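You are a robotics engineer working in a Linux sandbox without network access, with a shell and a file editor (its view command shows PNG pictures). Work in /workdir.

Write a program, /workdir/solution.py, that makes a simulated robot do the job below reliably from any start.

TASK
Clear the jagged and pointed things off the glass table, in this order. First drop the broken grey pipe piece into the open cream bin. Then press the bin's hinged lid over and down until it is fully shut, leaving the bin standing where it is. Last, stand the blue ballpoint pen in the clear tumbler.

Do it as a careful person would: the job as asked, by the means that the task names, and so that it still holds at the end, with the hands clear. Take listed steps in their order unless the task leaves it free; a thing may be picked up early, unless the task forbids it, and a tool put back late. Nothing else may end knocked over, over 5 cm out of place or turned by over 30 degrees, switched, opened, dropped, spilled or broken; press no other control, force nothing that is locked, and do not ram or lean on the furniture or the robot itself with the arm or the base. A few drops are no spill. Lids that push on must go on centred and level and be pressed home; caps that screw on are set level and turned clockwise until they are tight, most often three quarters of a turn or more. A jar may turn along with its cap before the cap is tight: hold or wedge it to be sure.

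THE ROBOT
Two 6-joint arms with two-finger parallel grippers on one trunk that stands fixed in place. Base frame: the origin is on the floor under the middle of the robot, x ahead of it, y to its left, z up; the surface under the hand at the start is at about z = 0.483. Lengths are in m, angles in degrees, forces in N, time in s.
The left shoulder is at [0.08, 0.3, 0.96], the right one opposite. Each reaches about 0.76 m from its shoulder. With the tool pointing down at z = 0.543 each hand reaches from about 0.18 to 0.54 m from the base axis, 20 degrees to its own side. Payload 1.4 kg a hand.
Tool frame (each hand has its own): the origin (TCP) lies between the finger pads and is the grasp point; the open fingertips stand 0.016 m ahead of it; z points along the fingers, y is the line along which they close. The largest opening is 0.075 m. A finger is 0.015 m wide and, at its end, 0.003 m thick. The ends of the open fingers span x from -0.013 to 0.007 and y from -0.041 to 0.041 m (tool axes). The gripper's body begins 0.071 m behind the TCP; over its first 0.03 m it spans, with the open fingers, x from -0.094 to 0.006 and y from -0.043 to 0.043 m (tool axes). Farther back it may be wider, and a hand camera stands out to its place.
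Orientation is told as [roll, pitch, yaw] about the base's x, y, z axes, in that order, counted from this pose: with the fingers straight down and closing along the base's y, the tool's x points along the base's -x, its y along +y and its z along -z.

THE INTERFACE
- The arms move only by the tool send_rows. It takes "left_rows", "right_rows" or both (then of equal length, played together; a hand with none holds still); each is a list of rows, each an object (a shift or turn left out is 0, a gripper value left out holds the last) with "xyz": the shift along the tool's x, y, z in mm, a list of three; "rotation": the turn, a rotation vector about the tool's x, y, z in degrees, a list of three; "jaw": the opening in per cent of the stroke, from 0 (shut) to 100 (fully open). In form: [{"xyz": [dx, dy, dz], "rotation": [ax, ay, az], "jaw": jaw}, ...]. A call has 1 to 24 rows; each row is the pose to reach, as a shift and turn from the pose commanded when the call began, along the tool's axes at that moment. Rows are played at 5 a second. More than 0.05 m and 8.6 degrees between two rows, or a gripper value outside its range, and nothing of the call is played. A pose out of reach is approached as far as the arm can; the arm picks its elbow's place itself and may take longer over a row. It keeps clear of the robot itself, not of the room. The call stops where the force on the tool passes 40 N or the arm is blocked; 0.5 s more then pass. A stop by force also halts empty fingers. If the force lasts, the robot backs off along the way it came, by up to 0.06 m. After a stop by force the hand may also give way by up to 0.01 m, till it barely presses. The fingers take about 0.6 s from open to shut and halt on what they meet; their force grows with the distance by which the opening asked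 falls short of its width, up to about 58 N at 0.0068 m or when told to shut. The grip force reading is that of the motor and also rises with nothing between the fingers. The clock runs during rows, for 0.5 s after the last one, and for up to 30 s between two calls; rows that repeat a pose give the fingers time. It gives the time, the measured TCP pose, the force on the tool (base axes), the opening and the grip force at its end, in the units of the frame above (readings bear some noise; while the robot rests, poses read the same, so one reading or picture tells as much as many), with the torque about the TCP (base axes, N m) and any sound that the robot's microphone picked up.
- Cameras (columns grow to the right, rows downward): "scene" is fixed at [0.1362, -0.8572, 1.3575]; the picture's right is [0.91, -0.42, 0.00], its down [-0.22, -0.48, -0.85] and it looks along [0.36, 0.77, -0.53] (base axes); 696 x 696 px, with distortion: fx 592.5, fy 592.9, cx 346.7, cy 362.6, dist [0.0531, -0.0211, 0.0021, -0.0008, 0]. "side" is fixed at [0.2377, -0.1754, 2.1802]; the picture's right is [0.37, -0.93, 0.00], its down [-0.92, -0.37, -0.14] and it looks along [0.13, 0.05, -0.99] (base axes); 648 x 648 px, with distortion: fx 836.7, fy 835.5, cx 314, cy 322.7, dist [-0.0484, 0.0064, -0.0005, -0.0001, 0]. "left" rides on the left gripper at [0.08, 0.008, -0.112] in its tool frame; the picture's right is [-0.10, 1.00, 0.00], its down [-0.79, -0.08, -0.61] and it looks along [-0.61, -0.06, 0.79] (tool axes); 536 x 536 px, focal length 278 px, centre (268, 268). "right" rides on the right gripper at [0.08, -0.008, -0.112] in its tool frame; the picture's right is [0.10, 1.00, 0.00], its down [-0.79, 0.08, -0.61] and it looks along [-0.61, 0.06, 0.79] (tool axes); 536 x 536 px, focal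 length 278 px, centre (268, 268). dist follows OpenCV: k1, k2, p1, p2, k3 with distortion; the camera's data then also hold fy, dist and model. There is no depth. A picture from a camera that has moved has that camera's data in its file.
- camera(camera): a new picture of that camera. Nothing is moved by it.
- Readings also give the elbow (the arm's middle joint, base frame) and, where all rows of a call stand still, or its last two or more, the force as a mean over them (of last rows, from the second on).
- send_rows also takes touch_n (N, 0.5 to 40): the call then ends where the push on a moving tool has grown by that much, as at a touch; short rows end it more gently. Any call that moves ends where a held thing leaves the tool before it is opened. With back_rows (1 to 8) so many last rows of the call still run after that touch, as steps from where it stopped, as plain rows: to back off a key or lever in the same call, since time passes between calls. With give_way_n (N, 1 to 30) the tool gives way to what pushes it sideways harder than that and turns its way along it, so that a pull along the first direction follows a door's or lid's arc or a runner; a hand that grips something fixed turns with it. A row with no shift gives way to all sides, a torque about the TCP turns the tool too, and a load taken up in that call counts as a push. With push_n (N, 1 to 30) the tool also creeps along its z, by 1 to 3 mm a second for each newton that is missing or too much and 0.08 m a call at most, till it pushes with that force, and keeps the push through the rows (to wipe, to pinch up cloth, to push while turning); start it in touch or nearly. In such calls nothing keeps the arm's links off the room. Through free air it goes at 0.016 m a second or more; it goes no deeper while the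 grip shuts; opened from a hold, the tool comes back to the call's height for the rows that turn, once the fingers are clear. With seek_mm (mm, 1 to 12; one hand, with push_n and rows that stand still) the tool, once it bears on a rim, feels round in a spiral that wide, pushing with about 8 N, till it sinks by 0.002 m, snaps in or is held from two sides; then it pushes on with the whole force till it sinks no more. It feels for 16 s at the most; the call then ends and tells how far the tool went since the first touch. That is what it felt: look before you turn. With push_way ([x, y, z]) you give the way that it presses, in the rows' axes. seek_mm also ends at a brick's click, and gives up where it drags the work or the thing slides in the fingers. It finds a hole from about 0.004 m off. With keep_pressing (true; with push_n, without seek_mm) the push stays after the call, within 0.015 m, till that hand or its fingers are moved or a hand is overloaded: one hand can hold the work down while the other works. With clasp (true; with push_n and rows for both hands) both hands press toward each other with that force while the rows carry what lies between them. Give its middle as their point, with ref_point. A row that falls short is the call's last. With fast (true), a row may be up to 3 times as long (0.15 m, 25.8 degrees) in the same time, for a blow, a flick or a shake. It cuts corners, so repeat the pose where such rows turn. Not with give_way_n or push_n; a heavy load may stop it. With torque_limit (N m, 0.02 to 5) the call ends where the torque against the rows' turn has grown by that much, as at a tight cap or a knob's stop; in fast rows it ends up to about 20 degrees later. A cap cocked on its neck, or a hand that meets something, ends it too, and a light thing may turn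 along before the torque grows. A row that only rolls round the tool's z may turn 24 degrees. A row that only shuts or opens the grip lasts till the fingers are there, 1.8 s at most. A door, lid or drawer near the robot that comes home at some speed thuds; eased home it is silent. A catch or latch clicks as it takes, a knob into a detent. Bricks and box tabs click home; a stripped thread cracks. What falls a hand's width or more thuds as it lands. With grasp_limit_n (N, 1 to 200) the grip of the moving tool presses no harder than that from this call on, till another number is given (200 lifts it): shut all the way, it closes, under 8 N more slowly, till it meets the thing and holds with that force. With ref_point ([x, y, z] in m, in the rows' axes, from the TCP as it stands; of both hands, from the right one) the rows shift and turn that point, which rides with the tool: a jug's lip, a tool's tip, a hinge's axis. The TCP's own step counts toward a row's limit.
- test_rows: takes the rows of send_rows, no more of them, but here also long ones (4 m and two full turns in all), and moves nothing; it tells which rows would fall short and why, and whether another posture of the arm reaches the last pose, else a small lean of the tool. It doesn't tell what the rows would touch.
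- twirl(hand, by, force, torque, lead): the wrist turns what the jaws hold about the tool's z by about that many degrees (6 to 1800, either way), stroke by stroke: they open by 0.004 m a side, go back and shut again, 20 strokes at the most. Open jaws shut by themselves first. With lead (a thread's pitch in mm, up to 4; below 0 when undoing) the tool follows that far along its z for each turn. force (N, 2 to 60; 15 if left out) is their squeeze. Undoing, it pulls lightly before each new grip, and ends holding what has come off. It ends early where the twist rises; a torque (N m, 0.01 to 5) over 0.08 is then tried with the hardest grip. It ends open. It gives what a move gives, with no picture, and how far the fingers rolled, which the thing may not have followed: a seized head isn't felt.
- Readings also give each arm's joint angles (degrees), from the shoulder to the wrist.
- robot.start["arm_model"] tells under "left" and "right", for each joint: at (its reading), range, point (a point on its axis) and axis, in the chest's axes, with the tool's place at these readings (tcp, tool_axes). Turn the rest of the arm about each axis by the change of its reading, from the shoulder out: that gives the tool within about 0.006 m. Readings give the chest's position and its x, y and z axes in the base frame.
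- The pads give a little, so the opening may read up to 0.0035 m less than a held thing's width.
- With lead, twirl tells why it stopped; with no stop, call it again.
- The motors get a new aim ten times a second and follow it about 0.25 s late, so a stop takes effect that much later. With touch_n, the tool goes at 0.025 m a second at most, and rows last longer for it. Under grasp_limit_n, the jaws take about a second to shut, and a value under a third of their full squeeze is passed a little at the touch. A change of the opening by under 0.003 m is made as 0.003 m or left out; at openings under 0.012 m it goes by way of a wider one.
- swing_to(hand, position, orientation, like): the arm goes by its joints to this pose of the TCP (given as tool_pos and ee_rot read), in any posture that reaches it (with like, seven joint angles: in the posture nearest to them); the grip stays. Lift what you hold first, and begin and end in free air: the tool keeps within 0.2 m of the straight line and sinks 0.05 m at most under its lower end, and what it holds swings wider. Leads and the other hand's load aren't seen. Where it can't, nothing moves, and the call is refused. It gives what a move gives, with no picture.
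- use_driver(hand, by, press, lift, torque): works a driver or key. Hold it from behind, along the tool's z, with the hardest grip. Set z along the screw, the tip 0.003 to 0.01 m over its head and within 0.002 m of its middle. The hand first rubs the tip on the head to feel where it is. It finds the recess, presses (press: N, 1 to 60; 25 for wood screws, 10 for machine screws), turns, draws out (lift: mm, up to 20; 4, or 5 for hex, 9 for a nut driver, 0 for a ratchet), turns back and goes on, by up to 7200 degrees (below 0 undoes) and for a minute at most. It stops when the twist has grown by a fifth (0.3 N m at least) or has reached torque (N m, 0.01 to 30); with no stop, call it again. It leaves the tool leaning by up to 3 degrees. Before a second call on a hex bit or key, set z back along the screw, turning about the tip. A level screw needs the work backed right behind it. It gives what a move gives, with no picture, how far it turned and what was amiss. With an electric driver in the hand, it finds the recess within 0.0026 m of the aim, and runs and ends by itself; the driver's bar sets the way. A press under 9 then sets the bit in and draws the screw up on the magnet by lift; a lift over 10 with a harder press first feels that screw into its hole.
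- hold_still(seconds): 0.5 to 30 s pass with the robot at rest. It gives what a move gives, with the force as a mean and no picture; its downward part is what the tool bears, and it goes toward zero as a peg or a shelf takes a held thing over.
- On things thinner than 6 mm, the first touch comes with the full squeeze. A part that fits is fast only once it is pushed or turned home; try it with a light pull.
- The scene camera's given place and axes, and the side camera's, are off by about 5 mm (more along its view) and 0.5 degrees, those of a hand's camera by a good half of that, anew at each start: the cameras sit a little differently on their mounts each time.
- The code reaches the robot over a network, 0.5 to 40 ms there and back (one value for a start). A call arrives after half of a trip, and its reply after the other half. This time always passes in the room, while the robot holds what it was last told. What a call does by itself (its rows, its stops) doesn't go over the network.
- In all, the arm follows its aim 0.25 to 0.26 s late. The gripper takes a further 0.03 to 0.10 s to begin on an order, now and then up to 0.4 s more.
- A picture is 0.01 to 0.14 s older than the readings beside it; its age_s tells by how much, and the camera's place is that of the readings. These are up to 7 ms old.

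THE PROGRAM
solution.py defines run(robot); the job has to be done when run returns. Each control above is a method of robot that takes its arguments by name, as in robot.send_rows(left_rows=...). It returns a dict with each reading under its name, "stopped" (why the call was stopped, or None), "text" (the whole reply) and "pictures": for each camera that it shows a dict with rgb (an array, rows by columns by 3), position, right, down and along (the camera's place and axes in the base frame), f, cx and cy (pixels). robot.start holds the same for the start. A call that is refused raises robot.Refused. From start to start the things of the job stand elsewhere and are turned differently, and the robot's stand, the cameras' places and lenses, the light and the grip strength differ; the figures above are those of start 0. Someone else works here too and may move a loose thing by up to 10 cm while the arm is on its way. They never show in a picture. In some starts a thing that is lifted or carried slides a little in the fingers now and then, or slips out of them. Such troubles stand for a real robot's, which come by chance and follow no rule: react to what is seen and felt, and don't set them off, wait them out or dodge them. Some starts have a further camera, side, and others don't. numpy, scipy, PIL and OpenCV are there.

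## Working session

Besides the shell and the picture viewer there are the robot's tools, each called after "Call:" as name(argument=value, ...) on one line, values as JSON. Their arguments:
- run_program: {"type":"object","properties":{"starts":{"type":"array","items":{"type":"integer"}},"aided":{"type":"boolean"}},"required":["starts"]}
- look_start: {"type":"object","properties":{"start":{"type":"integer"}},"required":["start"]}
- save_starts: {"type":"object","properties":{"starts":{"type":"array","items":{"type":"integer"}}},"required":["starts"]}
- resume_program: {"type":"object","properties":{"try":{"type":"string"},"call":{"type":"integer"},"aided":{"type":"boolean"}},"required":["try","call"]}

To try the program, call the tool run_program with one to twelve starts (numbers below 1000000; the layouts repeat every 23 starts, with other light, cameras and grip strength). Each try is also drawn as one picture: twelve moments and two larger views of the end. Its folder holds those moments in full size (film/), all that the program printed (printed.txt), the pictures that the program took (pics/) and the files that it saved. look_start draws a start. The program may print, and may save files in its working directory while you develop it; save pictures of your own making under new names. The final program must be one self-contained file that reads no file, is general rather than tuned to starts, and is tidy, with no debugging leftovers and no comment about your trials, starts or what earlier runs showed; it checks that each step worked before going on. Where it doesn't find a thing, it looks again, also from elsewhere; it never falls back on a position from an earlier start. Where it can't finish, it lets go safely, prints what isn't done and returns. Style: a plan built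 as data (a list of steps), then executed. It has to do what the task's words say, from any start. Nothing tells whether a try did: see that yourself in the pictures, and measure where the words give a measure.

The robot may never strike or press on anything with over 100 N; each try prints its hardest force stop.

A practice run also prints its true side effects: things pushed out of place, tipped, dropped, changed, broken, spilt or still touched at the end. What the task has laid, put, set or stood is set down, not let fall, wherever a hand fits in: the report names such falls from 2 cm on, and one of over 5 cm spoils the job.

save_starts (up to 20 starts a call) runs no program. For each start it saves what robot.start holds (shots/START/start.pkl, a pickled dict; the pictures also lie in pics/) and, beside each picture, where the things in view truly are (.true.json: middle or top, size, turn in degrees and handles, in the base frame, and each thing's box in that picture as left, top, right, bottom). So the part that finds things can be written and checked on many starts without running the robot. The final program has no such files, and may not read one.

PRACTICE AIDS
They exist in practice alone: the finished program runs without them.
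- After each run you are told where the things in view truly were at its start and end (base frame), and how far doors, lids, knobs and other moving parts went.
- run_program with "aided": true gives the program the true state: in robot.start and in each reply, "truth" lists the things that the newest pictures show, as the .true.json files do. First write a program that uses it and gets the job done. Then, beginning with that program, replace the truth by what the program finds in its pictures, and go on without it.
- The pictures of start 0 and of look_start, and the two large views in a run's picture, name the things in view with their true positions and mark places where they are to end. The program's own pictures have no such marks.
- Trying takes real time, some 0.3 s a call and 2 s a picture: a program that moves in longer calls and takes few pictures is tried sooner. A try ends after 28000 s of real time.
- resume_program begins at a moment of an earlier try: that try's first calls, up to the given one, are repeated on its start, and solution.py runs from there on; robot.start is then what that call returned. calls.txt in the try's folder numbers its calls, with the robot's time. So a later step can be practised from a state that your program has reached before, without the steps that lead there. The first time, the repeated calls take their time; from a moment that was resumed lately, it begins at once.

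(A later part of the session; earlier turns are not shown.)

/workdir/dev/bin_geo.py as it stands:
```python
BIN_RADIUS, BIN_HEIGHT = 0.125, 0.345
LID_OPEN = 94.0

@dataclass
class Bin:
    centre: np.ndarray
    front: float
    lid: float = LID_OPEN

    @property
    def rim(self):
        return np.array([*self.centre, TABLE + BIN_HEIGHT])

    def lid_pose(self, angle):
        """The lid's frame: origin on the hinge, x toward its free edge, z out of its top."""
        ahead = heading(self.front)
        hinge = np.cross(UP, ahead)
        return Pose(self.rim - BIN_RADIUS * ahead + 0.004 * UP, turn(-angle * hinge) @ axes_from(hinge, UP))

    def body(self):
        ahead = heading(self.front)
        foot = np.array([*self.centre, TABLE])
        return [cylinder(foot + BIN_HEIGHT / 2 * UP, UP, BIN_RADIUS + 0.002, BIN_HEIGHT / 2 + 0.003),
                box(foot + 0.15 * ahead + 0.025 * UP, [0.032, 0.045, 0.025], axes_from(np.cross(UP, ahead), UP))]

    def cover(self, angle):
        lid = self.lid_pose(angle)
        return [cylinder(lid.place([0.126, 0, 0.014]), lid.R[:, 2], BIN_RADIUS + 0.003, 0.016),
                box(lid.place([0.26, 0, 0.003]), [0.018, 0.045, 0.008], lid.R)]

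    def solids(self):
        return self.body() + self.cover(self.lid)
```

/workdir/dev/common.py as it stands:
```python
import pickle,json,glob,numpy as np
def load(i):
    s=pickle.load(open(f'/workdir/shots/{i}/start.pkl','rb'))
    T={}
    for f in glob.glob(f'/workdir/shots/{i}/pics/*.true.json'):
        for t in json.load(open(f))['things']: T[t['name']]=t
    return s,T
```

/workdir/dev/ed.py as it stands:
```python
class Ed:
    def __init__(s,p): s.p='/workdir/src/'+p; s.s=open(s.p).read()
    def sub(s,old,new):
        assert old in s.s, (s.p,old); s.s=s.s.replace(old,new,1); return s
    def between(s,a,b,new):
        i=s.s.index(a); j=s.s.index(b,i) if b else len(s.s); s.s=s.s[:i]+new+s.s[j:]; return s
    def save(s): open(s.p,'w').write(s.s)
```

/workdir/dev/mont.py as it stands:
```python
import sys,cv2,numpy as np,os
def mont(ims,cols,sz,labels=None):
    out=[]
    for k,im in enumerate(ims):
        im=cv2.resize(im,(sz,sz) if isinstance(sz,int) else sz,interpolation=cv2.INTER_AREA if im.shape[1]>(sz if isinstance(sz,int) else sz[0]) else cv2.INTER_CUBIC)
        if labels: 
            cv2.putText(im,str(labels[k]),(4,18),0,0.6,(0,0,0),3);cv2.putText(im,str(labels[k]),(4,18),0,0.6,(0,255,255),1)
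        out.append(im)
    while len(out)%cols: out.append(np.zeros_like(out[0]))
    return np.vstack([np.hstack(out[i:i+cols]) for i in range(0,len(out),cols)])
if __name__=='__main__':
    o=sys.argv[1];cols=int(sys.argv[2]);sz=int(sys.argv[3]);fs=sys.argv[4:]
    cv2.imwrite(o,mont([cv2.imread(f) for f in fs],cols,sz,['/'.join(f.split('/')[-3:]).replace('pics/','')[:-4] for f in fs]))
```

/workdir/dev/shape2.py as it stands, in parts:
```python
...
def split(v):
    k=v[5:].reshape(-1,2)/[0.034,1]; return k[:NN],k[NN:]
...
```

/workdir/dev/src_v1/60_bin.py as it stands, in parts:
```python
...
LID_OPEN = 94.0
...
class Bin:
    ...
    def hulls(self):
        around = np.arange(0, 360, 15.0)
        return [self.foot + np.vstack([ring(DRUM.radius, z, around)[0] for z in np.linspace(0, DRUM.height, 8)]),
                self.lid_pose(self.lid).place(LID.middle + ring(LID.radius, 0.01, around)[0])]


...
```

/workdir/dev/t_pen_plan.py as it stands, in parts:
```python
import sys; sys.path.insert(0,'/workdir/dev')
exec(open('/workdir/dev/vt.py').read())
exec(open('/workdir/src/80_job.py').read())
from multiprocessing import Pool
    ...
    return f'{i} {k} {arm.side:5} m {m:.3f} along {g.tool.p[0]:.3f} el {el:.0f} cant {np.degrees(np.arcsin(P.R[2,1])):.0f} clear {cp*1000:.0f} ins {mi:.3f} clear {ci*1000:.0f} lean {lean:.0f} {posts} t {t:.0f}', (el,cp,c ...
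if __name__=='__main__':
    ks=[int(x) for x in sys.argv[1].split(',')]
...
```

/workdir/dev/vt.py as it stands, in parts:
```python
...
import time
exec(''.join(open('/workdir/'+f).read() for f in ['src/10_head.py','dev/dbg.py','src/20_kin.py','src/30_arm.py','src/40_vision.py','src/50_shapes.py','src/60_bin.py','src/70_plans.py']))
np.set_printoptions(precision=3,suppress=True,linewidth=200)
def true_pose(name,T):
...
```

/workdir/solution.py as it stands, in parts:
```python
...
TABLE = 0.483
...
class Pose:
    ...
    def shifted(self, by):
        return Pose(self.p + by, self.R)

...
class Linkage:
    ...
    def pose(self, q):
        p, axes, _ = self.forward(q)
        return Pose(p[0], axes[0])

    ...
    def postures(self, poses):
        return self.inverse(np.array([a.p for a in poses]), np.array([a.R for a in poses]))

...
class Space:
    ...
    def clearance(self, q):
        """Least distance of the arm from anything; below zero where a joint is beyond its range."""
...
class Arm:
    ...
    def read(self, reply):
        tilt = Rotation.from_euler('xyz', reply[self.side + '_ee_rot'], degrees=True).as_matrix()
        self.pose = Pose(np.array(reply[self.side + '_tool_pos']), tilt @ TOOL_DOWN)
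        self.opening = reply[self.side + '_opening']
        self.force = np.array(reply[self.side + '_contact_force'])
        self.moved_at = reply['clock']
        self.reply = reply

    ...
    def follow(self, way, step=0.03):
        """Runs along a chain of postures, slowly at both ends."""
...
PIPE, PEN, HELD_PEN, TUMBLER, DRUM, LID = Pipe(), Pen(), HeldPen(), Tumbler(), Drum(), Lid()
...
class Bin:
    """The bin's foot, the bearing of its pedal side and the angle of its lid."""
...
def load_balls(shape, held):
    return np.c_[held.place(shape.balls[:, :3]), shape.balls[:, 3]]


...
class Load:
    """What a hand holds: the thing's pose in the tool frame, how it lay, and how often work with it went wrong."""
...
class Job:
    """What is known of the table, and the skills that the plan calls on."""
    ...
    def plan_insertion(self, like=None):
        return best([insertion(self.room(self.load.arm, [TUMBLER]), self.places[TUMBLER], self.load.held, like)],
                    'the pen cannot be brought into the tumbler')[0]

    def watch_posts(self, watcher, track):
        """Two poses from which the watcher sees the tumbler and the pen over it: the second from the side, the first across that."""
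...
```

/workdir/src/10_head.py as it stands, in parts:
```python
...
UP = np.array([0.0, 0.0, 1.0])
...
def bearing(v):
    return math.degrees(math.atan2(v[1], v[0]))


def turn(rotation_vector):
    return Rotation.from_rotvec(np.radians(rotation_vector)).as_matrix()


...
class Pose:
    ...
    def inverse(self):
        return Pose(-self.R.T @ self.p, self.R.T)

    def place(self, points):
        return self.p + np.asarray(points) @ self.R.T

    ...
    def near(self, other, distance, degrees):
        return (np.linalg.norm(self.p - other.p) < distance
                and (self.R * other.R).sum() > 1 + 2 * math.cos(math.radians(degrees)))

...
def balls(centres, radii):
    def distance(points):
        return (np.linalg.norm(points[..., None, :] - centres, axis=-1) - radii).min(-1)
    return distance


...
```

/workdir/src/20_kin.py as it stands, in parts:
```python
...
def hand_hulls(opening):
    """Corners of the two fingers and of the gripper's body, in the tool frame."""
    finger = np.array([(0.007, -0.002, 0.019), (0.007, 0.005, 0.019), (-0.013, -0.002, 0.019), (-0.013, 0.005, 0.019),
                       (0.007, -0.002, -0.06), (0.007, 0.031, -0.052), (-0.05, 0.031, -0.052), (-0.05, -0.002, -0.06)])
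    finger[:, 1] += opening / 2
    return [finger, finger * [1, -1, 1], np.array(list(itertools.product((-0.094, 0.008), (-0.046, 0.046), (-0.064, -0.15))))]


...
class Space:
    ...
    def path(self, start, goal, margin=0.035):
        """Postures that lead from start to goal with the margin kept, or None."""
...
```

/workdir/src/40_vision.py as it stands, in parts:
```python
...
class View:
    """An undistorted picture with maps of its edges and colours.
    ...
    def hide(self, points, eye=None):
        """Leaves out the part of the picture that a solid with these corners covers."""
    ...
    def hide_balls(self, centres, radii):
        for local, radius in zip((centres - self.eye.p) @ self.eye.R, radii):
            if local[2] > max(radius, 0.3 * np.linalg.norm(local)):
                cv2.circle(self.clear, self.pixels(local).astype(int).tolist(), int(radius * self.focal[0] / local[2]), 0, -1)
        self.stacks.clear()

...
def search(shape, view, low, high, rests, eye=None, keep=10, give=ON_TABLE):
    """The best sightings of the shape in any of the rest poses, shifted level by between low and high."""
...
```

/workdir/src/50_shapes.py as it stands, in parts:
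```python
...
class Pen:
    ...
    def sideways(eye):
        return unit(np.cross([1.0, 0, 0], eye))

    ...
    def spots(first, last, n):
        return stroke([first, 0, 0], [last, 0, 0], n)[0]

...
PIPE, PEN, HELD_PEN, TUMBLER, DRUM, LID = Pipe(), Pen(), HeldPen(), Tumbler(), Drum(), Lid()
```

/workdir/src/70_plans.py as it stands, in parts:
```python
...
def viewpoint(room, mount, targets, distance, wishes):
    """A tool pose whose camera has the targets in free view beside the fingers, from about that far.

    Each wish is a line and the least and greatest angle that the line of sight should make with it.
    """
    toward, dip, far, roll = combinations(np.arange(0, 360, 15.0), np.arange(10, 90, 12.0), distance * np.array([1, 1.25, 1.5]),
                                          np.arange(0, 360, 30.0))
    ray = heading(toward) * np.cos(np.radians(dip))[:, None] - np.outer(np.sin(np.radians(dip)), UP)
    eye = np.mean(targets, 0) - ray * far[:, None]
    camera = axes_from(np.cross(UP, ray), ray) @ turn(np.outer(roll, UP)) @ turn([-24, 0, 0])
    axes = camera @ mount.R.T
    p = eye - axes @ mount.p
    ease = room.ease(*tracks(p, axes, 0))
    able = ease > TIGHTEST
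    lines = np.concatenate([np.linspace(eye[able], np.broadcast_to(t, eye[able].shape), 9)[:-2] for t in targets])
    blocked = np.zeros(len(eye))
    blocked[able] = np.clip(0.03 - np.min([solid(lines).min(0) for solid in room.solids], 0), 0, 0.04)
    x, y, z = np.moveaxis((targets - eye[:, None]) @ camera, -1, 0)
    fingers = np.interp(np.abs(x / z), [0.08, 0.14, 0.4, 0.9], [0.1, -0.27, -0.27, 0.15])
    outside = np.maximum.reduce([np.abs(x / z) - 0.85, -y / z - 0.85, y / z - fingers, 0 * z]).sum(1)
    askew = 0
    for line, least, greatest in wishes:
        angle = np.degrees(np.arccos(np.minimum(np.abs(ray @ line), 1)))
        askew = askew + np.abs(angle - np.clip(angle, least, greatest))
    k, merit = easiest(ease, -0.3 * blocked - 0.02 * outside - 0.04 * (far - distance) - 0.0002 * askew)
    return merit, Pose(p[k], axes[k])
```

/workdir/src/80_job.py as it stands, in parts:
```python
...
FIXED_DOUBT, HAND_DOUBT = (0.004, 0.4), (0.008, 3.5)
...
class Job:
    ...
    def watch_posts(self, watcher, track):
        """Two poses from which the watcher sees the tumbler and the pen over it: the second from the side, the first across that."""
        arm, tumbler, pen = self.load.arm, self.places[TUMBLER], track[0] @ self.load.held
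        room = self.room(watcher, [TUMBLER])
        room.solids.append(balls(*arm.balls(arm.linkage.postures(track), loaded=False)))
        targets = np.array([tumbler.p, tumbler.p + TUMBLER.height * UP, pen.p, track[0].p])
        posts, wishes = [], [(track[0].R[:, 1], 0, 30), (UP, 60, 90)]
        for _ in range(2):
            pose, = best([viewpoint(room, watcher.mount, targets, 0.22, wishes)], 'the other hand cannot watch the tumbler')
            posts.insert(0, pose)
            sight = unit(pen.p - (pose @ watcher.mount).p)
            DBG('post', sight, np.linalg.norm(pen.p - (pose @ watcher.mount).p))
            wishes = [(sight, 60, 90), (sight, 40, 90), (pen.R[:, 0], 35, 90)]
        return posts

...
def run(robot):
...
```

```bash
cd /workdir; python - <<'E'
import sys; sys.path.insert(0,'/workdir/dev')
from ed import Ed
Ed('70_plans.py').sub('askew = askew + np.abs(angle - np.clip(angle, least, greatest))','askew = askew + (angle - np.clip(angle, least, greatest)) ** 2').sub('0.0002 * askew','0.000012 * askew').save()
Ed('80_job.py').sub('[(sight, 60, 90), (sight, 40, 90), (pen.R[:, 0], 35, 90)]','[(sight, 70, 90), (pen.R[:, 0], 45, 90)]').save()
E
sed -i 's/Pool(4)/Pool(2)/' dev/t_pen_plan.py; OMP_NUM_THREADS=1 timeout 560 python dev/t_pen_plan.py 0 all | cut -c1-8,60-; OMP_NUM_THREADS=1 timeout 560 python dev/t_pen_plan.py 1,2,3
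```

```text
0 0 left.062 clear 28 lean 23 posts clear [26. 17.] angle 43 t 1
1 0 left064 clear 32 lean 23 posts clear [27. 37.] angle 61 t 1
2 0 left039 clear 13 lean 29 posts clear [34. 33.] angle 47 t 0
3 0 left070 clear 31 lean 16 posts clear [32. 31.] angle 30 t 1
4 0 righ061 clear 24 lean 16 posts clear [31. 23.] angle 56 t 1
5 0 left065 clear 32 lean 23 posts clear [30. 27.] angle 61 t 1
6 0 righ050 clear 25 lean 23 posts clear [30. 37.] angle 75 t 1
7 0 left.063 clear 28 lean 23 posts clear [40. 30.] angle 46 t 1
8 0 righ0.051 clear 25 lean 23 posts clear [33. 24.] angle 62 t 1
9 0 left070 clear 34 lean 16 posts clear [29. 29.] angle 51 t 1
10 0 lef.062 clear 32 lean 23 posts clear [26. 37.] angle 61 t 1
11 0 lef.028 clear 5 lean 23 posts clear [32. 24.] angle 57 t 1
12 0 lef0.066 clear 32 lean 23 posts clear [34. 32.] angle 66 t 1
13 0 lef.070 clear 33 lean 16 posts clear [26. 32.] angle 62 t 1
14 0 lef0.063 clear 29 lean 23 posts clear [27. 37.] angle 61 t 2
15 0 lef.057 clear 17 lean 16 posts clear [32. 38.] angle 29 t 1
16 0 lef.057 clear 28 lean 23 posts clear [12. 11.] angle 29 t 1
17 0 lef062 clear 26 lean 23 posts clear [30.  6.] angle 48 t 1
18 0 lef.064 clear 28 lean 16 posts clear [40. 24.] angle 46 t 1
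19 0 rig.034 clear 18 lean 29 posts clear [38. 35.] angle 49 t 1
20 0 lef.057 clear 14 lean 8 posts clear [35. 30.] angle 61 t 1
21 0 lef063 clear 28 lean 16 posts clear [32. 32.] angle 38 t 0
22 0 lef065 clear 29 lean 16 posts clear [37. 34.] angle 33 t 1
n 23 el<
0 1 NONE pen [ 0.554 -0.001] -113
5 1 right m 0.086 along 0.045 el 36 cant 0 clear 36 ins 0.049 clear 11 lean 16 posts clear [39. 29.] angle 57 t 1
6 1 right m 0.088 along 0.047 el 28 cant 0 clear 35 ins 0.060 clear 16 lean 8 posts clear [30. 34.] angle 57 t 1
7 1 left  m 0.086 along 0.047 el 28 cant -5 clear 20 ins 0.060 clear 16 lean 8 posts clear [36. 30.] angle 56 t 0
8 1 left  m 0.094 along -0.051 el 36 cant -5 clear 19 ins 0.057 clear 17 lean 16 posts clear [37. 36.] angle 58 t 1
11 1 left  m 0.062 along 0.044 el 43 cant 15 clear 19 ins 0.028 clear 5 lean 23 posts clear [32. 38.] angle 44 t 0
14 1 left  m 0.043 along -0.044 el 50 cant 20 clear 4 ins 0.043 clear 22 lean 29 posts clear [29. 37.] angle 63 t 0
15 1 left  m 0.096 along -0.051 el 36 cant 0 clear 40 ins 0.057 clear 17 lean 16 posts clear [32. 38.] angle 29 t 1
17 1 left  m 0.064 along 0.044 el 44 cant 10 clear 14 ins 0.028 clear 5 lean 23 posts clear [27. 21.] angle 55 t 1
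18 1 right m 0.095 along -0.053 el 28 cant 0 clear 26 ins 0.064 clear 24 lean 16 posts clear [30. 32.] angle 35 t 1
20 1 left  m 0.078 along -0.048 el 52 cant 0 clear 19 ins 0.021 clear 3 lean 23 posts clear [32. 37.] angle 46 t 0
0 2 left  m 0.075 along -0.048 el 52 cant 0 clear 16 ins 0.020 clear 3 lean 23 posts clear [31. 17.] angle 39 t 0
3 2 right m 0.063 along -0.050 el 39 cant 20 clear 13 ins 0.042 clear 11 lean 29 posts clear [34. 33.] angle 52 t 0
7 2 left  m 0.088 along 0.047 el 28 cant 0 clear 22 ins 0.060 clear 16 lean 8 posts clear [36. 30.] angle 56 t 0
11 2 left  m 0.043 along -0.048 el 49 cant 20 clear 9 ins 0.021 clear 3 lean 23 posts clear [33. 38.] angle 44 t 0
13 2 right m 0.095 along -0.051 el 36 cant -5 clear 23 ins 0.057 clear 17 lean 16 posts clear [38. 34.] angle 45 t 1
15 2 right m 0.047 along -0.053 el 25 cant 20 clear 3 ins 0.059 clear 23 lean 23 posts clear [32. 31.] angle 56 t 0
17 2 left  m 0.096 along -0.053 el 28 cant 0 clear 37 ins 0.065 clear 22 lean 8 posts clear [28. 33.] angle 56 t 1
20 2 right m 0.091 along -0.053 el 28 cant -10 clear 24 ins 0.065 clear 22 lean 8 posts clear [39. 33.] angle 58 t 1
1 3 left  m 0.053 along -0.048 el 52 cant 0 clear 6 ins 0.021 clear 3 lean 23 posts clear [26. 37.] angle 47 t 0
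2 3 left  m 0.055 along -0.048 el 52 cant 0 clear 6 ins 0.021 clear 3 lean 23 posts clear [35. 34.] angle 47 t 0
9 3 left  m 0.075 along 0.045 el 83 cant 0 clear 4 ins 0.073 clear 34 lean 8 posts clear [33. 37.] angle 24 t 0
15 3 left  m 0.068 along 0.045 el 35 cant -5 clear 9 ins 0.049 clear 11 lean 16 posts clear [31. 38.] angle 29 t 0
20 3 left  m 0.075 along 0.044 el 44 cant 0 clear 27 ins 0.028 clear 5 lean 23 posts clear [33. 37.] angle 46 t 1
n 69 el<45 16 pick<10 7 ins<10 8 no ins 0
```

```bash
cd /workdir; python - <<'E'
import sys; sys.path.insert(0,'/workdir/dev')
from common import *
exec(open('runs/016_start17/solution.py').read())
def DBG(*a): print(*a)
class Fake:
    def __init__(s,st): s.start=st
s,T=load(17); job=Job(Fake(s)); L,R=job.arms
job.bin=Bin(np.array([0.553,-0.229,TABLE]),88,0)
job.places={TUMBLER:Pose(np.array([0.329,0.144,TABLE]),np.eye(3))}
h=Pose(*pickle.load(open('runs/016_start17/held12.pkl','rb'))['held'])
job.load=Load(L,PEN,h,None); L.load=load_balls(PEN,h); L.opening=0.007
R.told=R.linkage.pose(R.rest)
track=job.plan_insertion(); L.told=track[0]
posts=job.watch_posts(R,track)
room=job.room(R); q=R.linkage.postures(posts); print(q, room.clearance(q))
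way=room.path(R.rest,q[0]); print(np.array(way))
d=np.vstack([np.linspace(a,b,6)[1:] for a,b in zip(way,way[1:])])
for x,c in zip(d,room.clearance(d)): print(np.round(x),round(1000*c),R.linkage.pose(x).p)
E
```

```text
best 0.04757090012646693 the pen cannot be brought into the tumbler
best 0.01605684472495876 the other hand cannot watch the tumbler
post [ 0.303  0.949 -0.087] 0.21199879685596415
best 0.01907314982260462 the other hand cannot watch the tumbler
post [-0.279  0.625 -0.729] 0.16811360091726124
[[ 30.25   81.753  51.352  46.702  45.737  95.909]
 [ 27.784  97.193  77.317 -57.098  56.453 106.115]] [0.006 0.007]
[[-50.      5.    112.     58.      0.      0.   ]
 [-48.786   4.924 110.232  56.953   1.006   1.88 ]
 [-45.876   4.75  106.003  54.451   3.413   6.382]
 [-45.763   4.743 105.839  54.354   3.506   6.557]
 [-38.245   6.986  97.969  50.511   8.034  16.101]
 [-37.445   7.443  97.38   50.315   8.379  16.947]
 [ 26.753  47.809  54.164  38.12   33.818  82.097]
 [ 26.753  47.811  54.164  38.12   33.818  82.098]
 [ 30.374  63.143  53.053  44.803  37.658  87.907]
 [ 32.094  70.428  52.525  47.978  39.482  90.667]
 [ 32.096  70.434  52.524  47.98   39.483  90.669]
 [ 31.142  76.372  51.911  47.33   42.753  93.415]
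 [ 30.25   81.753  51.352  46.702  45.737  95.909]]
[-50.   5. 112.  58.   0.   0.] 42 [ 0.221 -0.489  0.866]
[-50.   5. 111.  58.   0.   1.] 42 [ 0.224 -0.49   0.868]
[-49.   5. 111.  57.   1.   1.] 42 [ 0.228 -0.491  0.869]
[-49.   5. 111.  57.   1.   2.] 42 [ 0.231 -0.492  0.87 ]
[-49.   5. 110.  57.   1.   2.] 42 [ 0.235 -0.493  0.872]
[-48.   5. 109.  56.   1.   3.] 42 [ 0.243 -0.495  0.875]
[-48.   5. 109.  56.   2.   4.] 42 [ 0.252 -0.498  0.879]
[-47.   5. 108.  55.   2.   5.] 42 [ 0.26  -0.499  0.882]
[-46.   5. 107.  55.   3.   5.] 42 [ 0.269 -0.501  0.886]
[-46.   5. 106.  54.   3.   6.] 42 [ 0.277 -0.503  0.891]
[-46.   5. 106.  54.   3.   6.] 42 [ 0.278 -0.503  0.891]
[-46.   5. 106.  54.   3.   6.] 42 [ 0.278 -0.503  0.891]
[-46.   5. 106.  54.   3.   6.] 42 [ 0.278 -0.503  0.891]
[-46.   5. 106.  54.   3.   7.] 42 [ 0.279 -0.503  0.891]
[-46.   5. 106.  54.   4.   7.] 42 [ 0.279 -0.503  0.891]
[-44.   5. 104.  54.   4.   8.] 42 [ 0.295 -0.503  0.897]
[-43.   6. 103.  53.   5.  10.] 42 [ 0.312 -0.501  0.903]
[-41.   6. 101.  52.   6.  12.] 42 [ 0.329 -0.499  0.91 ]
[-40.   7. 100.  51.   7.  14.] 42 [ 0.345 -0.496  0.916]
[-38.   7.  98.  51.   8.  16.] 42 [ 0.361 -0.493  0.924]
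[-38.   7.  98.  50.   8.  16.] 42 [ 0.363 -0.492  0.924]
[-38.   7.  98.  50.   8.  16.] 42 [ 0.364 -0.491  0.924]
[-38.   7.  98.  50.   8.  17.] 42 [ 0.365 -0.491  0.924]
[-38.   7.  97.  50.   8.  17.] 42 [ 0.367 -0.49   0.924]
[-37.   7.  97.  50.   8.  17.] 42 [ 0.368 -0.489  0.925]
[-25.  16.  89.  48.  13.  30.] 42 [ 0.457 -0.416  0.93 ]
[-12.  24.  80.  45.  19.  43.] 37 [ 0.524 -0.314  0.935]
[ 1. 32. 71. 43. 24. 56.] 37 [ 0.56  -0.191  0.938]
[14. 40. 63. 41. 29. 69.] 39 [ 0.559 -0.057  0.939]
[27. 48. 54. 38. 34. 82.] 38 [0.518 0.075 0.937]
[27. 48. 54. 38. 34. 82.] 38 [0.518 0.075 0.937]
[27. 48. 54. 38. 34. 82.] 38 [0.518 0.075 0.937]
[27. 48. 54. 38. 34. 82.] 38 [0.518 0.075 0.937]
[27. 48. 54. 38. 34. 82.] 38 [0.518 0.075 0.937]
[27. 48. 54. 38. 34. 82.] 38 [0.518 0.075 0.937]
[27. 51. 54. 39. 35. 83.] 38 [0.508 0.08  0.908]
[28. 54. 54. 41. 35. 84.] 34 [0.497 0.084 0.879]
[29. 57. 53. 42. 36. 86.] 38 [0.484 0.087 0.852]
[30. 60. 53. 43. 37. 87.] 32 [0.471 0.089 0.825]
[30. 63. 53. 45. 38. 88.] 27 [0.456 0.09  0.798]
[31. 65. 53. 45. 38. 88.] 21 [0.448 0.09  0.786]
[31. 66. 53. 46. 38. 89.] 15 [0.441 0.09  0.774]
[31. 68. 53. 47. 39. 90.] 12 [0.433 0.09  0.762]
[32. 69. 53. 47. 39. 90.] 12 [0.425 0.089 0.75 ]
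[32. 70. 53. 48. 39. 91.] 11 [0.416 0.088 0.739]
[32. 70. 53. 48. 39. 91.] 11 [0.416 0.088 0.739]
[32. 70. 53. 48. 39. 91.] 11 [0.416 0.088 0.739]
[32. 70. 53. 48. 39. 91.] 11 [0.416 0.088 0.739]
[32. 70. 53. 48. 39. 91.] 11 [0.416 0.088 0.739]
[32. 70. 53. 48. 39. 91.] 11 [0.416 0.088 0.739]
[32. 72. 52. 48. 40. 91.] 10 [0.414 0.086 0.731]
[32. 73. 52. 48. 41. 92.] 10 [0.412 0.084 0.723]
[32. 74. 52. 48. 41. 92.] 10 [0.409 0.082 0.716]
[31. 75. 52. 47. 42. 93.] 10 [0.407 0.08  0.708]
[31. 76. 52. 47. 43. 93.] 10 [0.404 0.078 0.7  ]
[31. 77. 52. 47. 43. 94.] 7 [0.402 0.075 0.693]
[31. 79. 52. 47. 44. 94.] 5 [0.399 0.073 0.687]
[31. 80. 52. 47. 45. 95.] 5 [0.397 0.071 0.68 ]
[30. 81. 51. 47. 45. 95.] 5 [0.394 0.069 0.673]
[30. 82. 51. 47. 46. 96.] 6 [0.391 0.066 0.667]
```

```bash
cd /workdir; cat > /tmp/r17.py <<'E'
import sys; sys.path.insert(0,'/workdir/dev')
from common import *
exec(open('runs/016_start17/solution.py').read())
def DBG(*a): pass
class Fake:
    def __init__(s,st): s.start=st
s,T=load(17); job=Job(Fake(s)); L,R=job.arms
rng=np.random.default_rng(1)
for it in range(14):
    job.bin=Bin(np.array([0.553,-0.229,TABLE])+rng.normal(0,0.002,3)*[1,1,0],88,0)
    job.places={TUMBLER:Pose(np.array([0.329,0.144,TABLE])+rng.normal(0,0.0005,3)*[1,1,0],np.eye(3))}
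    h=Pose(*pickle.load(open('runs/016_start17/held12.pkl','rb'))['held'])
    job.load=Load(L,PEN,h,None); L.load=load_balls(PEN,h); L.opening=0.007
    R.told=R.linkage.pose(R.rest)
    track=job.plan_insertion(); L.told=track[0].shifted(rng.normal(0,0.002,3))
    posts=job.watch_posts(R,track)
    room=job.room(R); q=R.linkage.postures(posts)
    way=room.path(R.rest,q[0])
    got=[]
    R.play=lambda poses:got.extend(poses)
    try: R.follow(way)
    except Trouble: pass
    qq=R.linkage.postures(got)
    print(np.round(q[0]),room.clearance(q),len(got),got[23].p,got[13].p,np.round(1000*room.clearance(qq[8:20])))
E
python /tmp/r17.py
```

```text
[30. 82. 52. 46. 46. 96.] [0.007 0.007] 40 [ 0.583 -0.022  0.99 ] [ 0.538 -0.305  0.936] [42. 42. 42. 42. 36. 39. 41. 41. 41. 41. 41. 41.]Traceback (most recent call last):
  File "/tmp/r17.py", line 21, in <module>
    try: R.follow(way)
         ~~~~~~~~^^^^^
  File "<string>", line 475, in follow
TypeError: 'NoneType' object is not subscriptable
```

```bash
cd /workdir; sed -i 's/    got=\[\]/    got=[]\n    if way is None: print("none"); continue/' /tmp/r17.py; timeout 500 python /tmp/r17.py
```

```text
[30. 82. 52. 46. 46. 96.] [0.007 0.007] 40 [ 0.583 -0.022  0.99 ] [ 0.538 -0.305  0.936] [42. 42. 42. 42. 36. 39. 41. 41. 41. 41. 41. 41.]
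none
[30. 82. 51. 47. 46. 96.] [0.005 0.006] 38 [ 0.544 -0.003  0.933] [ 0.529 -0.293  0.937] [42. 41. 41. 41. 37. 38. 39. 40. 40. 40. 39. 39.]
[30. 82. 51. 47. 46. 96.] [0.004 0.004] 46 [ 0.412 -0.108  0.942] [ 0.489 -0.291  1.037] [42. 42. 41. 41. 41. 41. 41. 40. 40. 40. 40. 41.]
[30. 82. 51. 47. 46. 96.] [0.005 0.007] 39 [ 0.55  -0.016  0.989] [ 0.525 -0.3    0.94 ] [42. 41. 41. 41. 37. 40. 40. 40. 40. 39. 39. 39.]
[30. 82. 51. 47. 46. 96.] [0.006 0.007] 38 [ 0.236 -0.094  0.788] [ 0.411 -0.229  0.919] [42. 42. 42. 42. 42. 42. 41. 41. 41. 41. 41. 39.]
none
[30. 82. 51. 47. 46. 96.] [0.004 0.005] 45 [ 0.399 -0.095  0.932] [ 0.489 -0.282  1.033] [42. 42. 41. 41. 41. 41. 41. 40. 40. 40. 41. 41.]
[30. 82. 51. 47. 46. 96.] [0.004 0.009] 41 [ 0.239 -0.136  0.773] [ 0.374 -0.185  0.908] [42. 41. 41. 41. 41. 41. 40. 40. 40. 40. 41. 41.]
[30. 82. 51. 47. 46. 96.] [0.007 0.009] 54 [ 0.703 -0.125  0.968] [ 0.586 -0.391  0.921] [42. 42. 42. 42. 42. 42. 42. 42. 42. 42. 42. 42.]
[30. 82. 51. 47. 46. 96.] [0.008 0.008] 39 [ 0.555 -0.035  0.939] [ 0.521 -0.321  0.935] [42. 42. 42. 41. 41. 37. 37. 37. 37. 37. 37. 37.]
[30. 82. 51. 47. 46. 96.] [0.007 0.008] 38 [ 0.552 -0.018  0.94 ] [ 0.527 -0.312  0.939] [42. 42. 42. 41. 41. 41. 41. 40. 40. 40. 39. 39.]
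[30. 82. 51. 47. 46. 96.] [0.009 0.009] 47 [ 0.373 -0.123  0.903] [ 0.497 -0.277  1.018] [42. 42. 41. 41. 41. 41. 41. 40. 40. 40. 41. 41.]
[30. 82. 51. 47. 46. 96.] [0.006 0.007] 43 [ 0.284 -0.125  0.849] [ 0.45  -0.28   1.026] [41. 41. 41. 41. 40. 40. 40. 40. 40. 40. 40. 41.]
```

```bash
cd /workdir; cat dev/t_inbin.py | head -30; rm -f dev/m?.jpg; python - <<'E'
import glob,re,os,subprocess
fs=[]
for d in sorted(glob.glob('runs/01[56]_*')):
    p=sorted(glob.glob(d+'/pics/*.png')); n=[os.path.basename(x) for x in p]
    # hand picture after the drop: the last hand picture before three fixed pairs in a row
    for i in range(4,len(n)-4):
        if ('left' in n[i] or 'right' in n[i]) and 'side' in n[i-1] and 'scene' in n[i+1] and ('left' in n[i-3] or 'right' in n[i-3]) and 'side' in n[i-4]:
            fs.append(p[i]); break
print(len(fs)); open('/tmp/inbin.txt','w').write('\n'.join(fs))
subprocess.run(['python','dev/mont.py','dev/m1.jpg','4','330']+fs[:12])
E
```

```text
exec(open('/workdir/dev/vt.py').read())
import json
def pic(path):
    d=json.load(open(path+'.json')); d['rgb']=cv2.imread(path+'.png')[...,::-1]; return d
R='runs/011_start1/pics/'
ims=[]
for n,op in (('026_right',0.006),('028_right',0.075)):
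    v=View(pic(R+n),(0.02,3.5))
    mount=Pose(np.array([0.08,-0.008,-0.112]),np.array([[0.10,1.0,0],[-0.79,0.08,-0.61],[-0.61,0.06,0.79]]).T)
    tool=v.eye@mount.inverse()
    for c in hand_hulls(op): v.hide(tool.place(c))
    foot=np.array([0.549,-0.236,TABLE])
    t=time.time()
    seen=search(DRUM,v,foot[:2]-0.045,foot[:2]+0.045,DRUM.rests)
    print([round(s.score,2) for s in seen], seen[0].pose.p, seen[0].eye.p-v.eye.p, turn_of(seen[0].eye.R@v.eye.R.T), time.time()-t)
    ims.append(draw(DRUM,v,seen[0],400))
    s=seen[0]; v.settle(s.eye)
    rests=[r.shifted(0.022*UP) for r in PIPE.rests]
    seen=search(PIPE,v,s.pose.p[:2]-0.09,s.pose.p[:2]+0.09,rests)
    print([round(x.score,2) for x in seen], seen[0].pose.p, time.time()-t, v.faint)
    ims.append(draw(PIPE,v,seen[0],400))
cv2.imwrite('dev/m1.jpg',np.hstack(ims))
14
```

View /workdir/dev/m1.jpg

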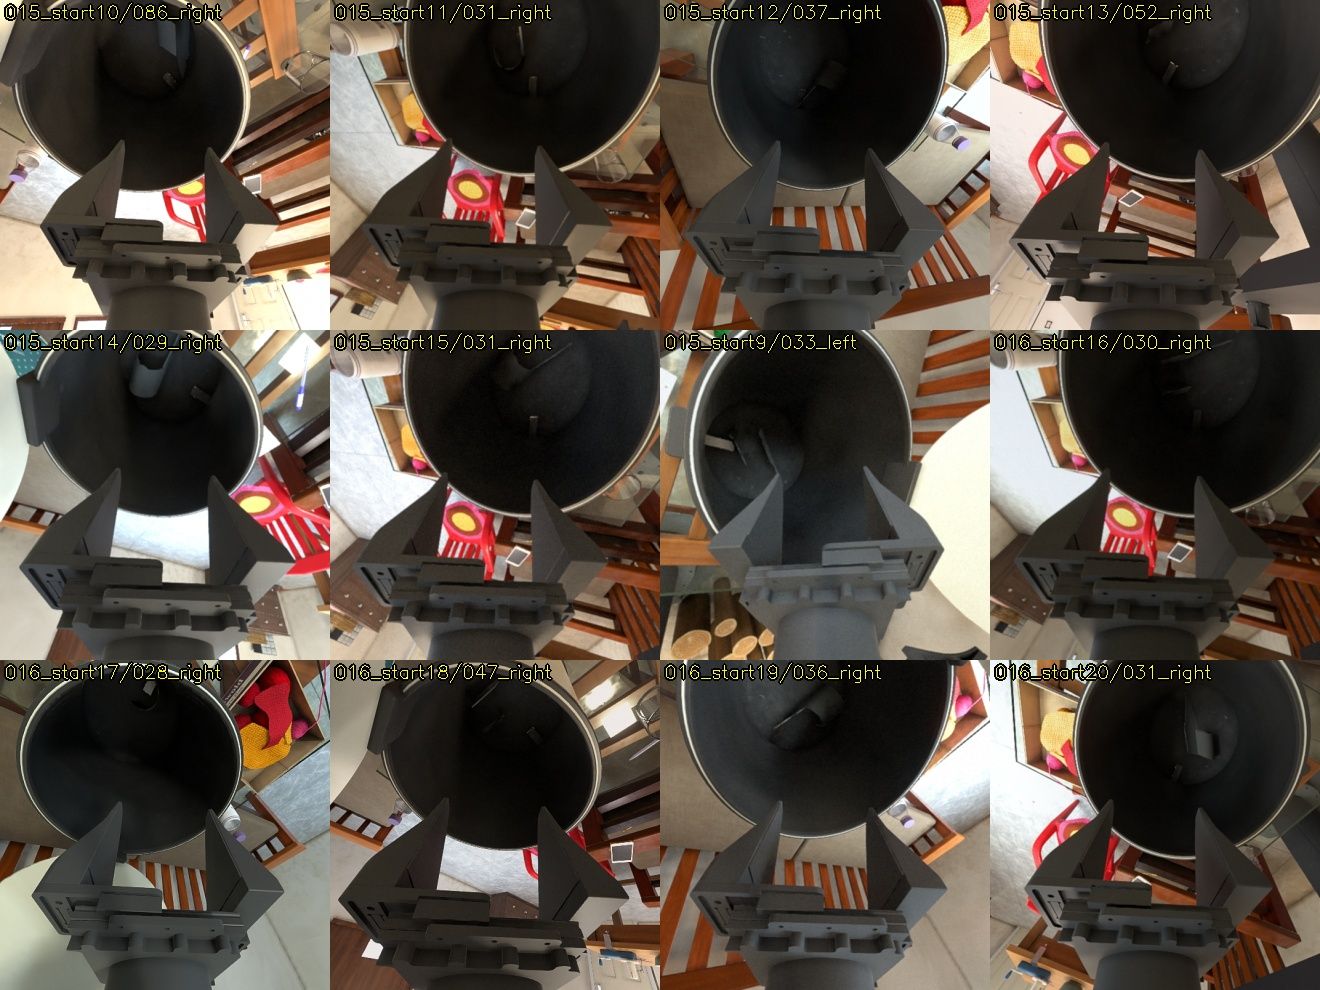

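```bash
cd /workdir; ls runs/016_start16/pics | sed -n '20,26p'; cat dev/t_survey.py | head -40; for d in runs/01[3-6]_*; do grep -B1 -A0 -E '^===== pipe_is_in_bin' $d/log.txt | grep snap | tail -1 | cut -c1-70 | tr '\n' ' '; grep -c thud $d/log.txt; done
```

```text
017_right.png
020_right.json
020_right.png
021_scene.json
021_scene.png
022_side.json
022_side.png
import os; os.environ['OMP_NUM_THREADS']='1'; os.environ['OPENBLAS_NUM_THREADS']='1'
exec(open('/workdir/dev/vt.py').read()); exec(open('/workdir/dev/bin_geo.py').read())
cv2.setNumThreads(1)
class Fake:
    def __init__(s,st): s.start=st
def hide_balls(view,c,r):
    loc=(c-view.eye.p)@view.eye.R
    for l,rr in zip(loc,r):
        if l[2]>rr:
            u=view.pixels(l); cv2.circle(view.clear,(int(u[0]),int(u[1])),int(rr*view.focal[0]/l[2]),0,-1)
def one(i):
    s,T=load(i); rb=Fake(s); arms=[Arm(rb,x) for x in ('left','right')]
    out=[]
    for cam in ('scene','side'):
        v=View(s['pictures'][cam],(0.004,0.4))
        for a in arms:
            c,r,_=a.linkage.balls(a.posture,a.shape()); hide_balls(v,c[0],r)
        v.hide(np.array(list(itertools.product((-0.14,0.16),(-0.435,0.435),(0.786,0.858)))))
        f=search(DRUM,v,(0.3,-0.5),(0.8,0.3),[0],LEVEL,step=0.008)
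        b=f[0]; tp=true_pose('bin',T)
        far=[x.score for x in f if np.linalg.norm(x.pose.p-b.pose.p)>0.03]+[0]
        line=f'{i:5d} {cam:5s} bin {b.score:.2f}/{far[0]:.2f} e{1000*np.linalg.norm((b.pose.p-tp.p)[:2]):3.0f}'
        res=[]
        for fr in range(0,360,8):
            B=Bin(b.pose.p[:2],fr); lp=B.lid_pose(94)
            sg=fit(LID,v,lp,b.eye,0.01,np.array([.003,.003,.003,1,1,1]))
            res.append((sg.score,fr,bearing(-sg.pose.R[:,2]),sg))
        res.sort(key=lambda r:-r[0]); r=res[0]
        nxt=[x[0] for x in res if abs((x[1]-r[1]+180)%360-180)>20][0]
        line+=f' lid {r[0]:.2f}/{nxt:.2f} d{(r[1]-bearing(tp.R[:,0])+180)%360-180:4.0f} {(r[2]-bearing(tp.R[:,0])+180)%360-180:4.0f}'
        B=Bin(tp.p[:2],bearing(tp.R[:,0]))
        v.hide(np.vstack([ring(0.125,z,np.arange(0,360,15.))[0]+b.pose.p for z in (0,0.345)]),b.eye)
        v.hide(B.lid_pose(94).place(ring(0.125,0.01,np.arange(0,360,15.))[0]+LID.middle),b.eye)
        for n,ys,st in (('pipe',range(0,360,9),0.005),('pen',range(0,360,6),0.004),('tum',[0],0.005)):
            f=search(SH[n],v,(0.16,-0.42),(0.6,0.26),ys,SH[n].rest,step=st)
            tp=true_pose(n,T)
            good=[x for x in f if np.linalg.norm((x.pose.p-tp.p)[:2])<0.03 and (n=='tum' or abs(dyaw(x.pose,tp))<12)]
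            bad=[x.score for x in f if not any(x is g for g in good) and np.linalg.norm((x.pose.p-tp.p)[:2])>0.02]+[0]
            g=good[0].score if good else 0
            line+=f' | {n} {g:.2f}/{bad[0]:.2f}{"!!" if g<bad[0]+0.05 else "  "}'+(f' e{1000*np.linalg.norm((good[0].pose.p-tp.p)[:2]):3.0f}' if good else '     ')
2
2
2
2
2
2
snap right [('broken', [0.499, -0.195, 0.538], 143.0, 120), ('ballpo', 3
snap right [('broken', [0.603, -0.233, 0.569], -169.0, 64), ('ballpo', 2
snap right [('broken', [0.602, -0.361, 0.534], 160.0, 0), ('ballpo', [ 2
snap right [('broken', [0.603, -0.269, 0.535], -49.0, 153), ('ballpo', 2
snap right [('broken', [0.529, -0.277, 0.535], 91.0, 0), ('ballpo', [0 2
snap right [('broken', [0.575, -0.292, 0.534], 122.0, 0), ('ballpo', [ 2
snap left [('broken', [0.539, -0.223, 0.534], -57.0, 173), ('ballpo',  2
snap right [('broken', [0.571, -0.245, 0.534], -79.0, 177), ('ballpo', 3
snap right [('broken', [0.54, -0.161, 0.569], 106.0, 64), ('ballpo', [ 2
snap right [('broken', [0.551, -0.322, 0.535], -102.0, 161), ('ballpo' 2
snap right [('broken', [0.611, -0.299, 0.535], 159.0, 0), ('ballpo', [ 2
snap right [('broken', [0.563, -0.223, 0.538], 31.0, 115), ('ballpo',  2
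snap right [('broken', [0.527, -0.246, 0.535], -18.0, 163), ('ballpo', 2
snap right [('broken', [0.551, -0.266, 0.534], -99.0, 175), ('ballpo', 2grep: runs/013_start1/log.txt: No such file or directory
grep: runs/013_start1/log.txt: No such file or directory
grep: runs/013_start2/log.txt: No such file or directory
grep: runs/013_start2/log.txt: No such file or directory
grep: runs/013_start3/log.txt: No such file or directory
grep: runs/013_start3/log.txt: No such file or directory
```

```bash
cd /workdir; cat > dev/t_pen.py <<'E'
import os; os.environ['OMP_NUM_THREADS']='1'; os.environ['OPENBLAS_NUM_THREADS']='1'
exec(open('/workdir/dev/vt.py').read()); exec(open('/workdir/src/80_job.py').read())
cv2.setNumThreads(1)
from multiprocessing import Pool
def pic(path):
    d=json.load(open(path+'.json')); d['rgb']=cv2.imread(path+'.png')[...,::-1]; return d
class V1(Pen):
    def patches(self, eye):
        around = [self.spots(-0.07, 0.07, 8) + s * 0.014 * self.sideways(eye) for s in (-1, 1)]
        around = np.vstack(around + [self.spots(-0.085, -0.077, 2), self.spots(-0.005, 0.02, 3)])
        return [('blue', 0.2, self.spots(-0.069, -0.062, 2)), ('blue', 0.3, self.spots(-0.027, -0.014, 4)),
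                ('pale', 0.12, self.spots(-0.057, -0.033, 5)),
                ('lilac', 0.1, self.spots(-0.008, 0.055, 8)), ('blue', -0.6, around)]
class V2(Pen):
    def patches(self, eye):
        around = np.vstack([self.spots(-0.07, 0.07, 8) + s * 0.014 * self.sideways(eye) for s in (-1, 1)])
        return [('blue', 0.2, self.spots(-0.069, -0.062, 2)), ('blue', 0.3, self.spots(-0.027, -0.014, 4)),
                ('blue', -0.25, self.spots(-0.083, -0.074, 2)), ('blue', -0.25, self.spots(-0.007, 0.01, 3)),
                ('pale', 0.1, self.spots(-0.057, -0.033, 5)),
                ('lilac', 0.1, self.spots(-0.008, 0.055, 8)), ('blue', -0.5, around)]
VARS={'v0':PEN,'v1':V1(),'v2':V2(),'held':HELD_PEN}
if os.environ.get('VARS'): VARS={k:VARS[k] for k in os.environ['VARS'].split(',')}
def P(x,y,yaw): return Pose(np.array([x,y,0.4877]),turn(yaw*UP))
items=[(i,None,None) for i in sorted(int(os.path.basename(d)) for d in glob.glob('shots/*'))]
items+=[(16,[f'runs/016_start16/pics/{n}' for n in ns],P(0.373,-0.04,-109)) for ns in (('116_scene','117_side'),('166_scene','167_side'),('122_left',),('174_right',),('190_left',),('207_left',),('140_right',),('146_left',),('152_right',),('157_left',),('159_left',))]
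items+=[(19,[f'runs/016_start19/pics/{n}' for n in ('112_scene','113_side')],P(0.441,-0.096,138))]
def one(it):
    i,files,tp=it
    s,T=load(i); job=Job(Fake(s)); b=true_pose('bin',T); B=Bin(b.p,bearing(b.R[:,0]),0 if files else LID_OPEN)
    views=[]
    for name,p in ([(f.split('_')[-1],pic(f)) for f in files] if files else [(c,s['pictures'][c]) for c in ('scene','side')]):
        fixed=name in ('scene','side'); v=View(p,FIXED_DOUBT if fixed else HAND_DOUBT)
        for a in job.arms:
            if fixed: v.hide_balls(*a.balls(a.rest if files else None))
            elif a.side==name:
                for c in hand_hulls(0.03): v.hide((v.eye@a.mount.inverse()).place(c))
        if fixed:
            for c in B.hulls(): v.hide(c)
        views.append(v)
    tp=tp or true_pose('pen',T); out={}
    for k,sh in VARS.items():
        out[k]=[]
        for v in views:
            f=search(sh,v,(0.16,-0.42),(0.7,0.28),sh.rests)
            ok=[x.pose.near(tp,0.04,15) for x in f]
            out[k].append((max([x.score for x,o in zip(f,ok) if o]+[0]),max([x.score for x,o in zip(f,ok) if not o and not x.pose.near(tp,0.06,15)]+[0]),max([x.score for x,o in zip(f,ok) if not o and x.pose.near(tp,0.06,15)]+[0])))
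    return out
if __name__=='__main__':
    with Pool(2) as p: res=p.map(one,items,1)
    pickle.dump((items,res),open('dev/pen_res.pkl','wb'))
    for k in VARS:
        a=np.array([r[k] for it,r in zip(items,res) if not it[1]])
        print(k)
        for c,n in enumerate(('scene','side')): print(' ',n,'true',np.percentile(a[:,c,0],[5,15,25,50,75]).round(2),'false',np.percentile(a[:,c,1],[50,75,90,97,100]).round(2),'shifted',np.percentile(a[:,c,2],[90,100]).round(2), 'wrong first',((a[:,c,1]>a[:,c,0])&(a[:,c,1]>0.5)).sum())
        print('  ',' | '.join(' '.join('%.2f/%.2f'%x[:2] for x in r[k]) for it,r in zip(items,res) if it[1]))
E
time timeout 570 python dev/t_pen.py
```

```text
real	9m30.013s
user	0m0.306s
sys	0m0.069s
```

```bash
cd /workdir; pkill -f t_pen.py; cat > /tmp/t1.py <<'E'
import sys; sys.argv=['x']
src=open('/workdir/dev/t_pen.py').read().split("if __name__")[0]
exec(src)
import cProfile
cProfile.run('print(one(items[0]))','/tmp/prof')
import pstats; pstats.Stats('/tmp/prof').sort_stats('cumtime').print_stats(14)
E
VARS=v0 timeout 200 python /tmp/t1.py | cut -c1-150 | grep -v '^$'
```

```text
{'v0': [(np.float64(0.8940258490447881), np.float64(0.5804597429541575), np.float64(0.36341862841058203)), (np.float64(0.9137747927340243), np.float64
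Tue Dec 29 20:42:07 2026    /tmp/prof
         2901703 function calls (2899697 primitive calls) in 13.487 seconds
   Ordered by: cumulative time
   List reduced from 347 to 14 due to restriction <14>
   ncalls  tottime  percall  cumtime  percall filename:lineno(function)
        1    0.000    0.000   13.490   13.490 {built-in method builtins.exec}
        1    0.002    0.002   13.489   13.489 <string>:1(<module>)
        1    0.003    0.003   13.487   13.487 <string>:27(one)
        2    0.118    0.059   13.351    6.675 <string>:680(search)
     1920    4.116    0.002   12.635    0.007 <string>:667(rough_scores)
     6528    4.861    0.001    4.861    0.001 <string>:546(pixels)
     2456    0.006    0.000    1.386    0.001 {method 'clip' of 'numpy.ndarray' objects}
     2140    0.043    0.000    1.366    0.001 <string>:610(edge_pixels)
    38860    0.123    0.000    1.307    0.000 <string>:769(stroke)
     2140    0.033    0.000    1.200    0.001 <string>:863(outline)
     1940    0.026    0.000    0.802    0.000 <string>:876(patches)
```

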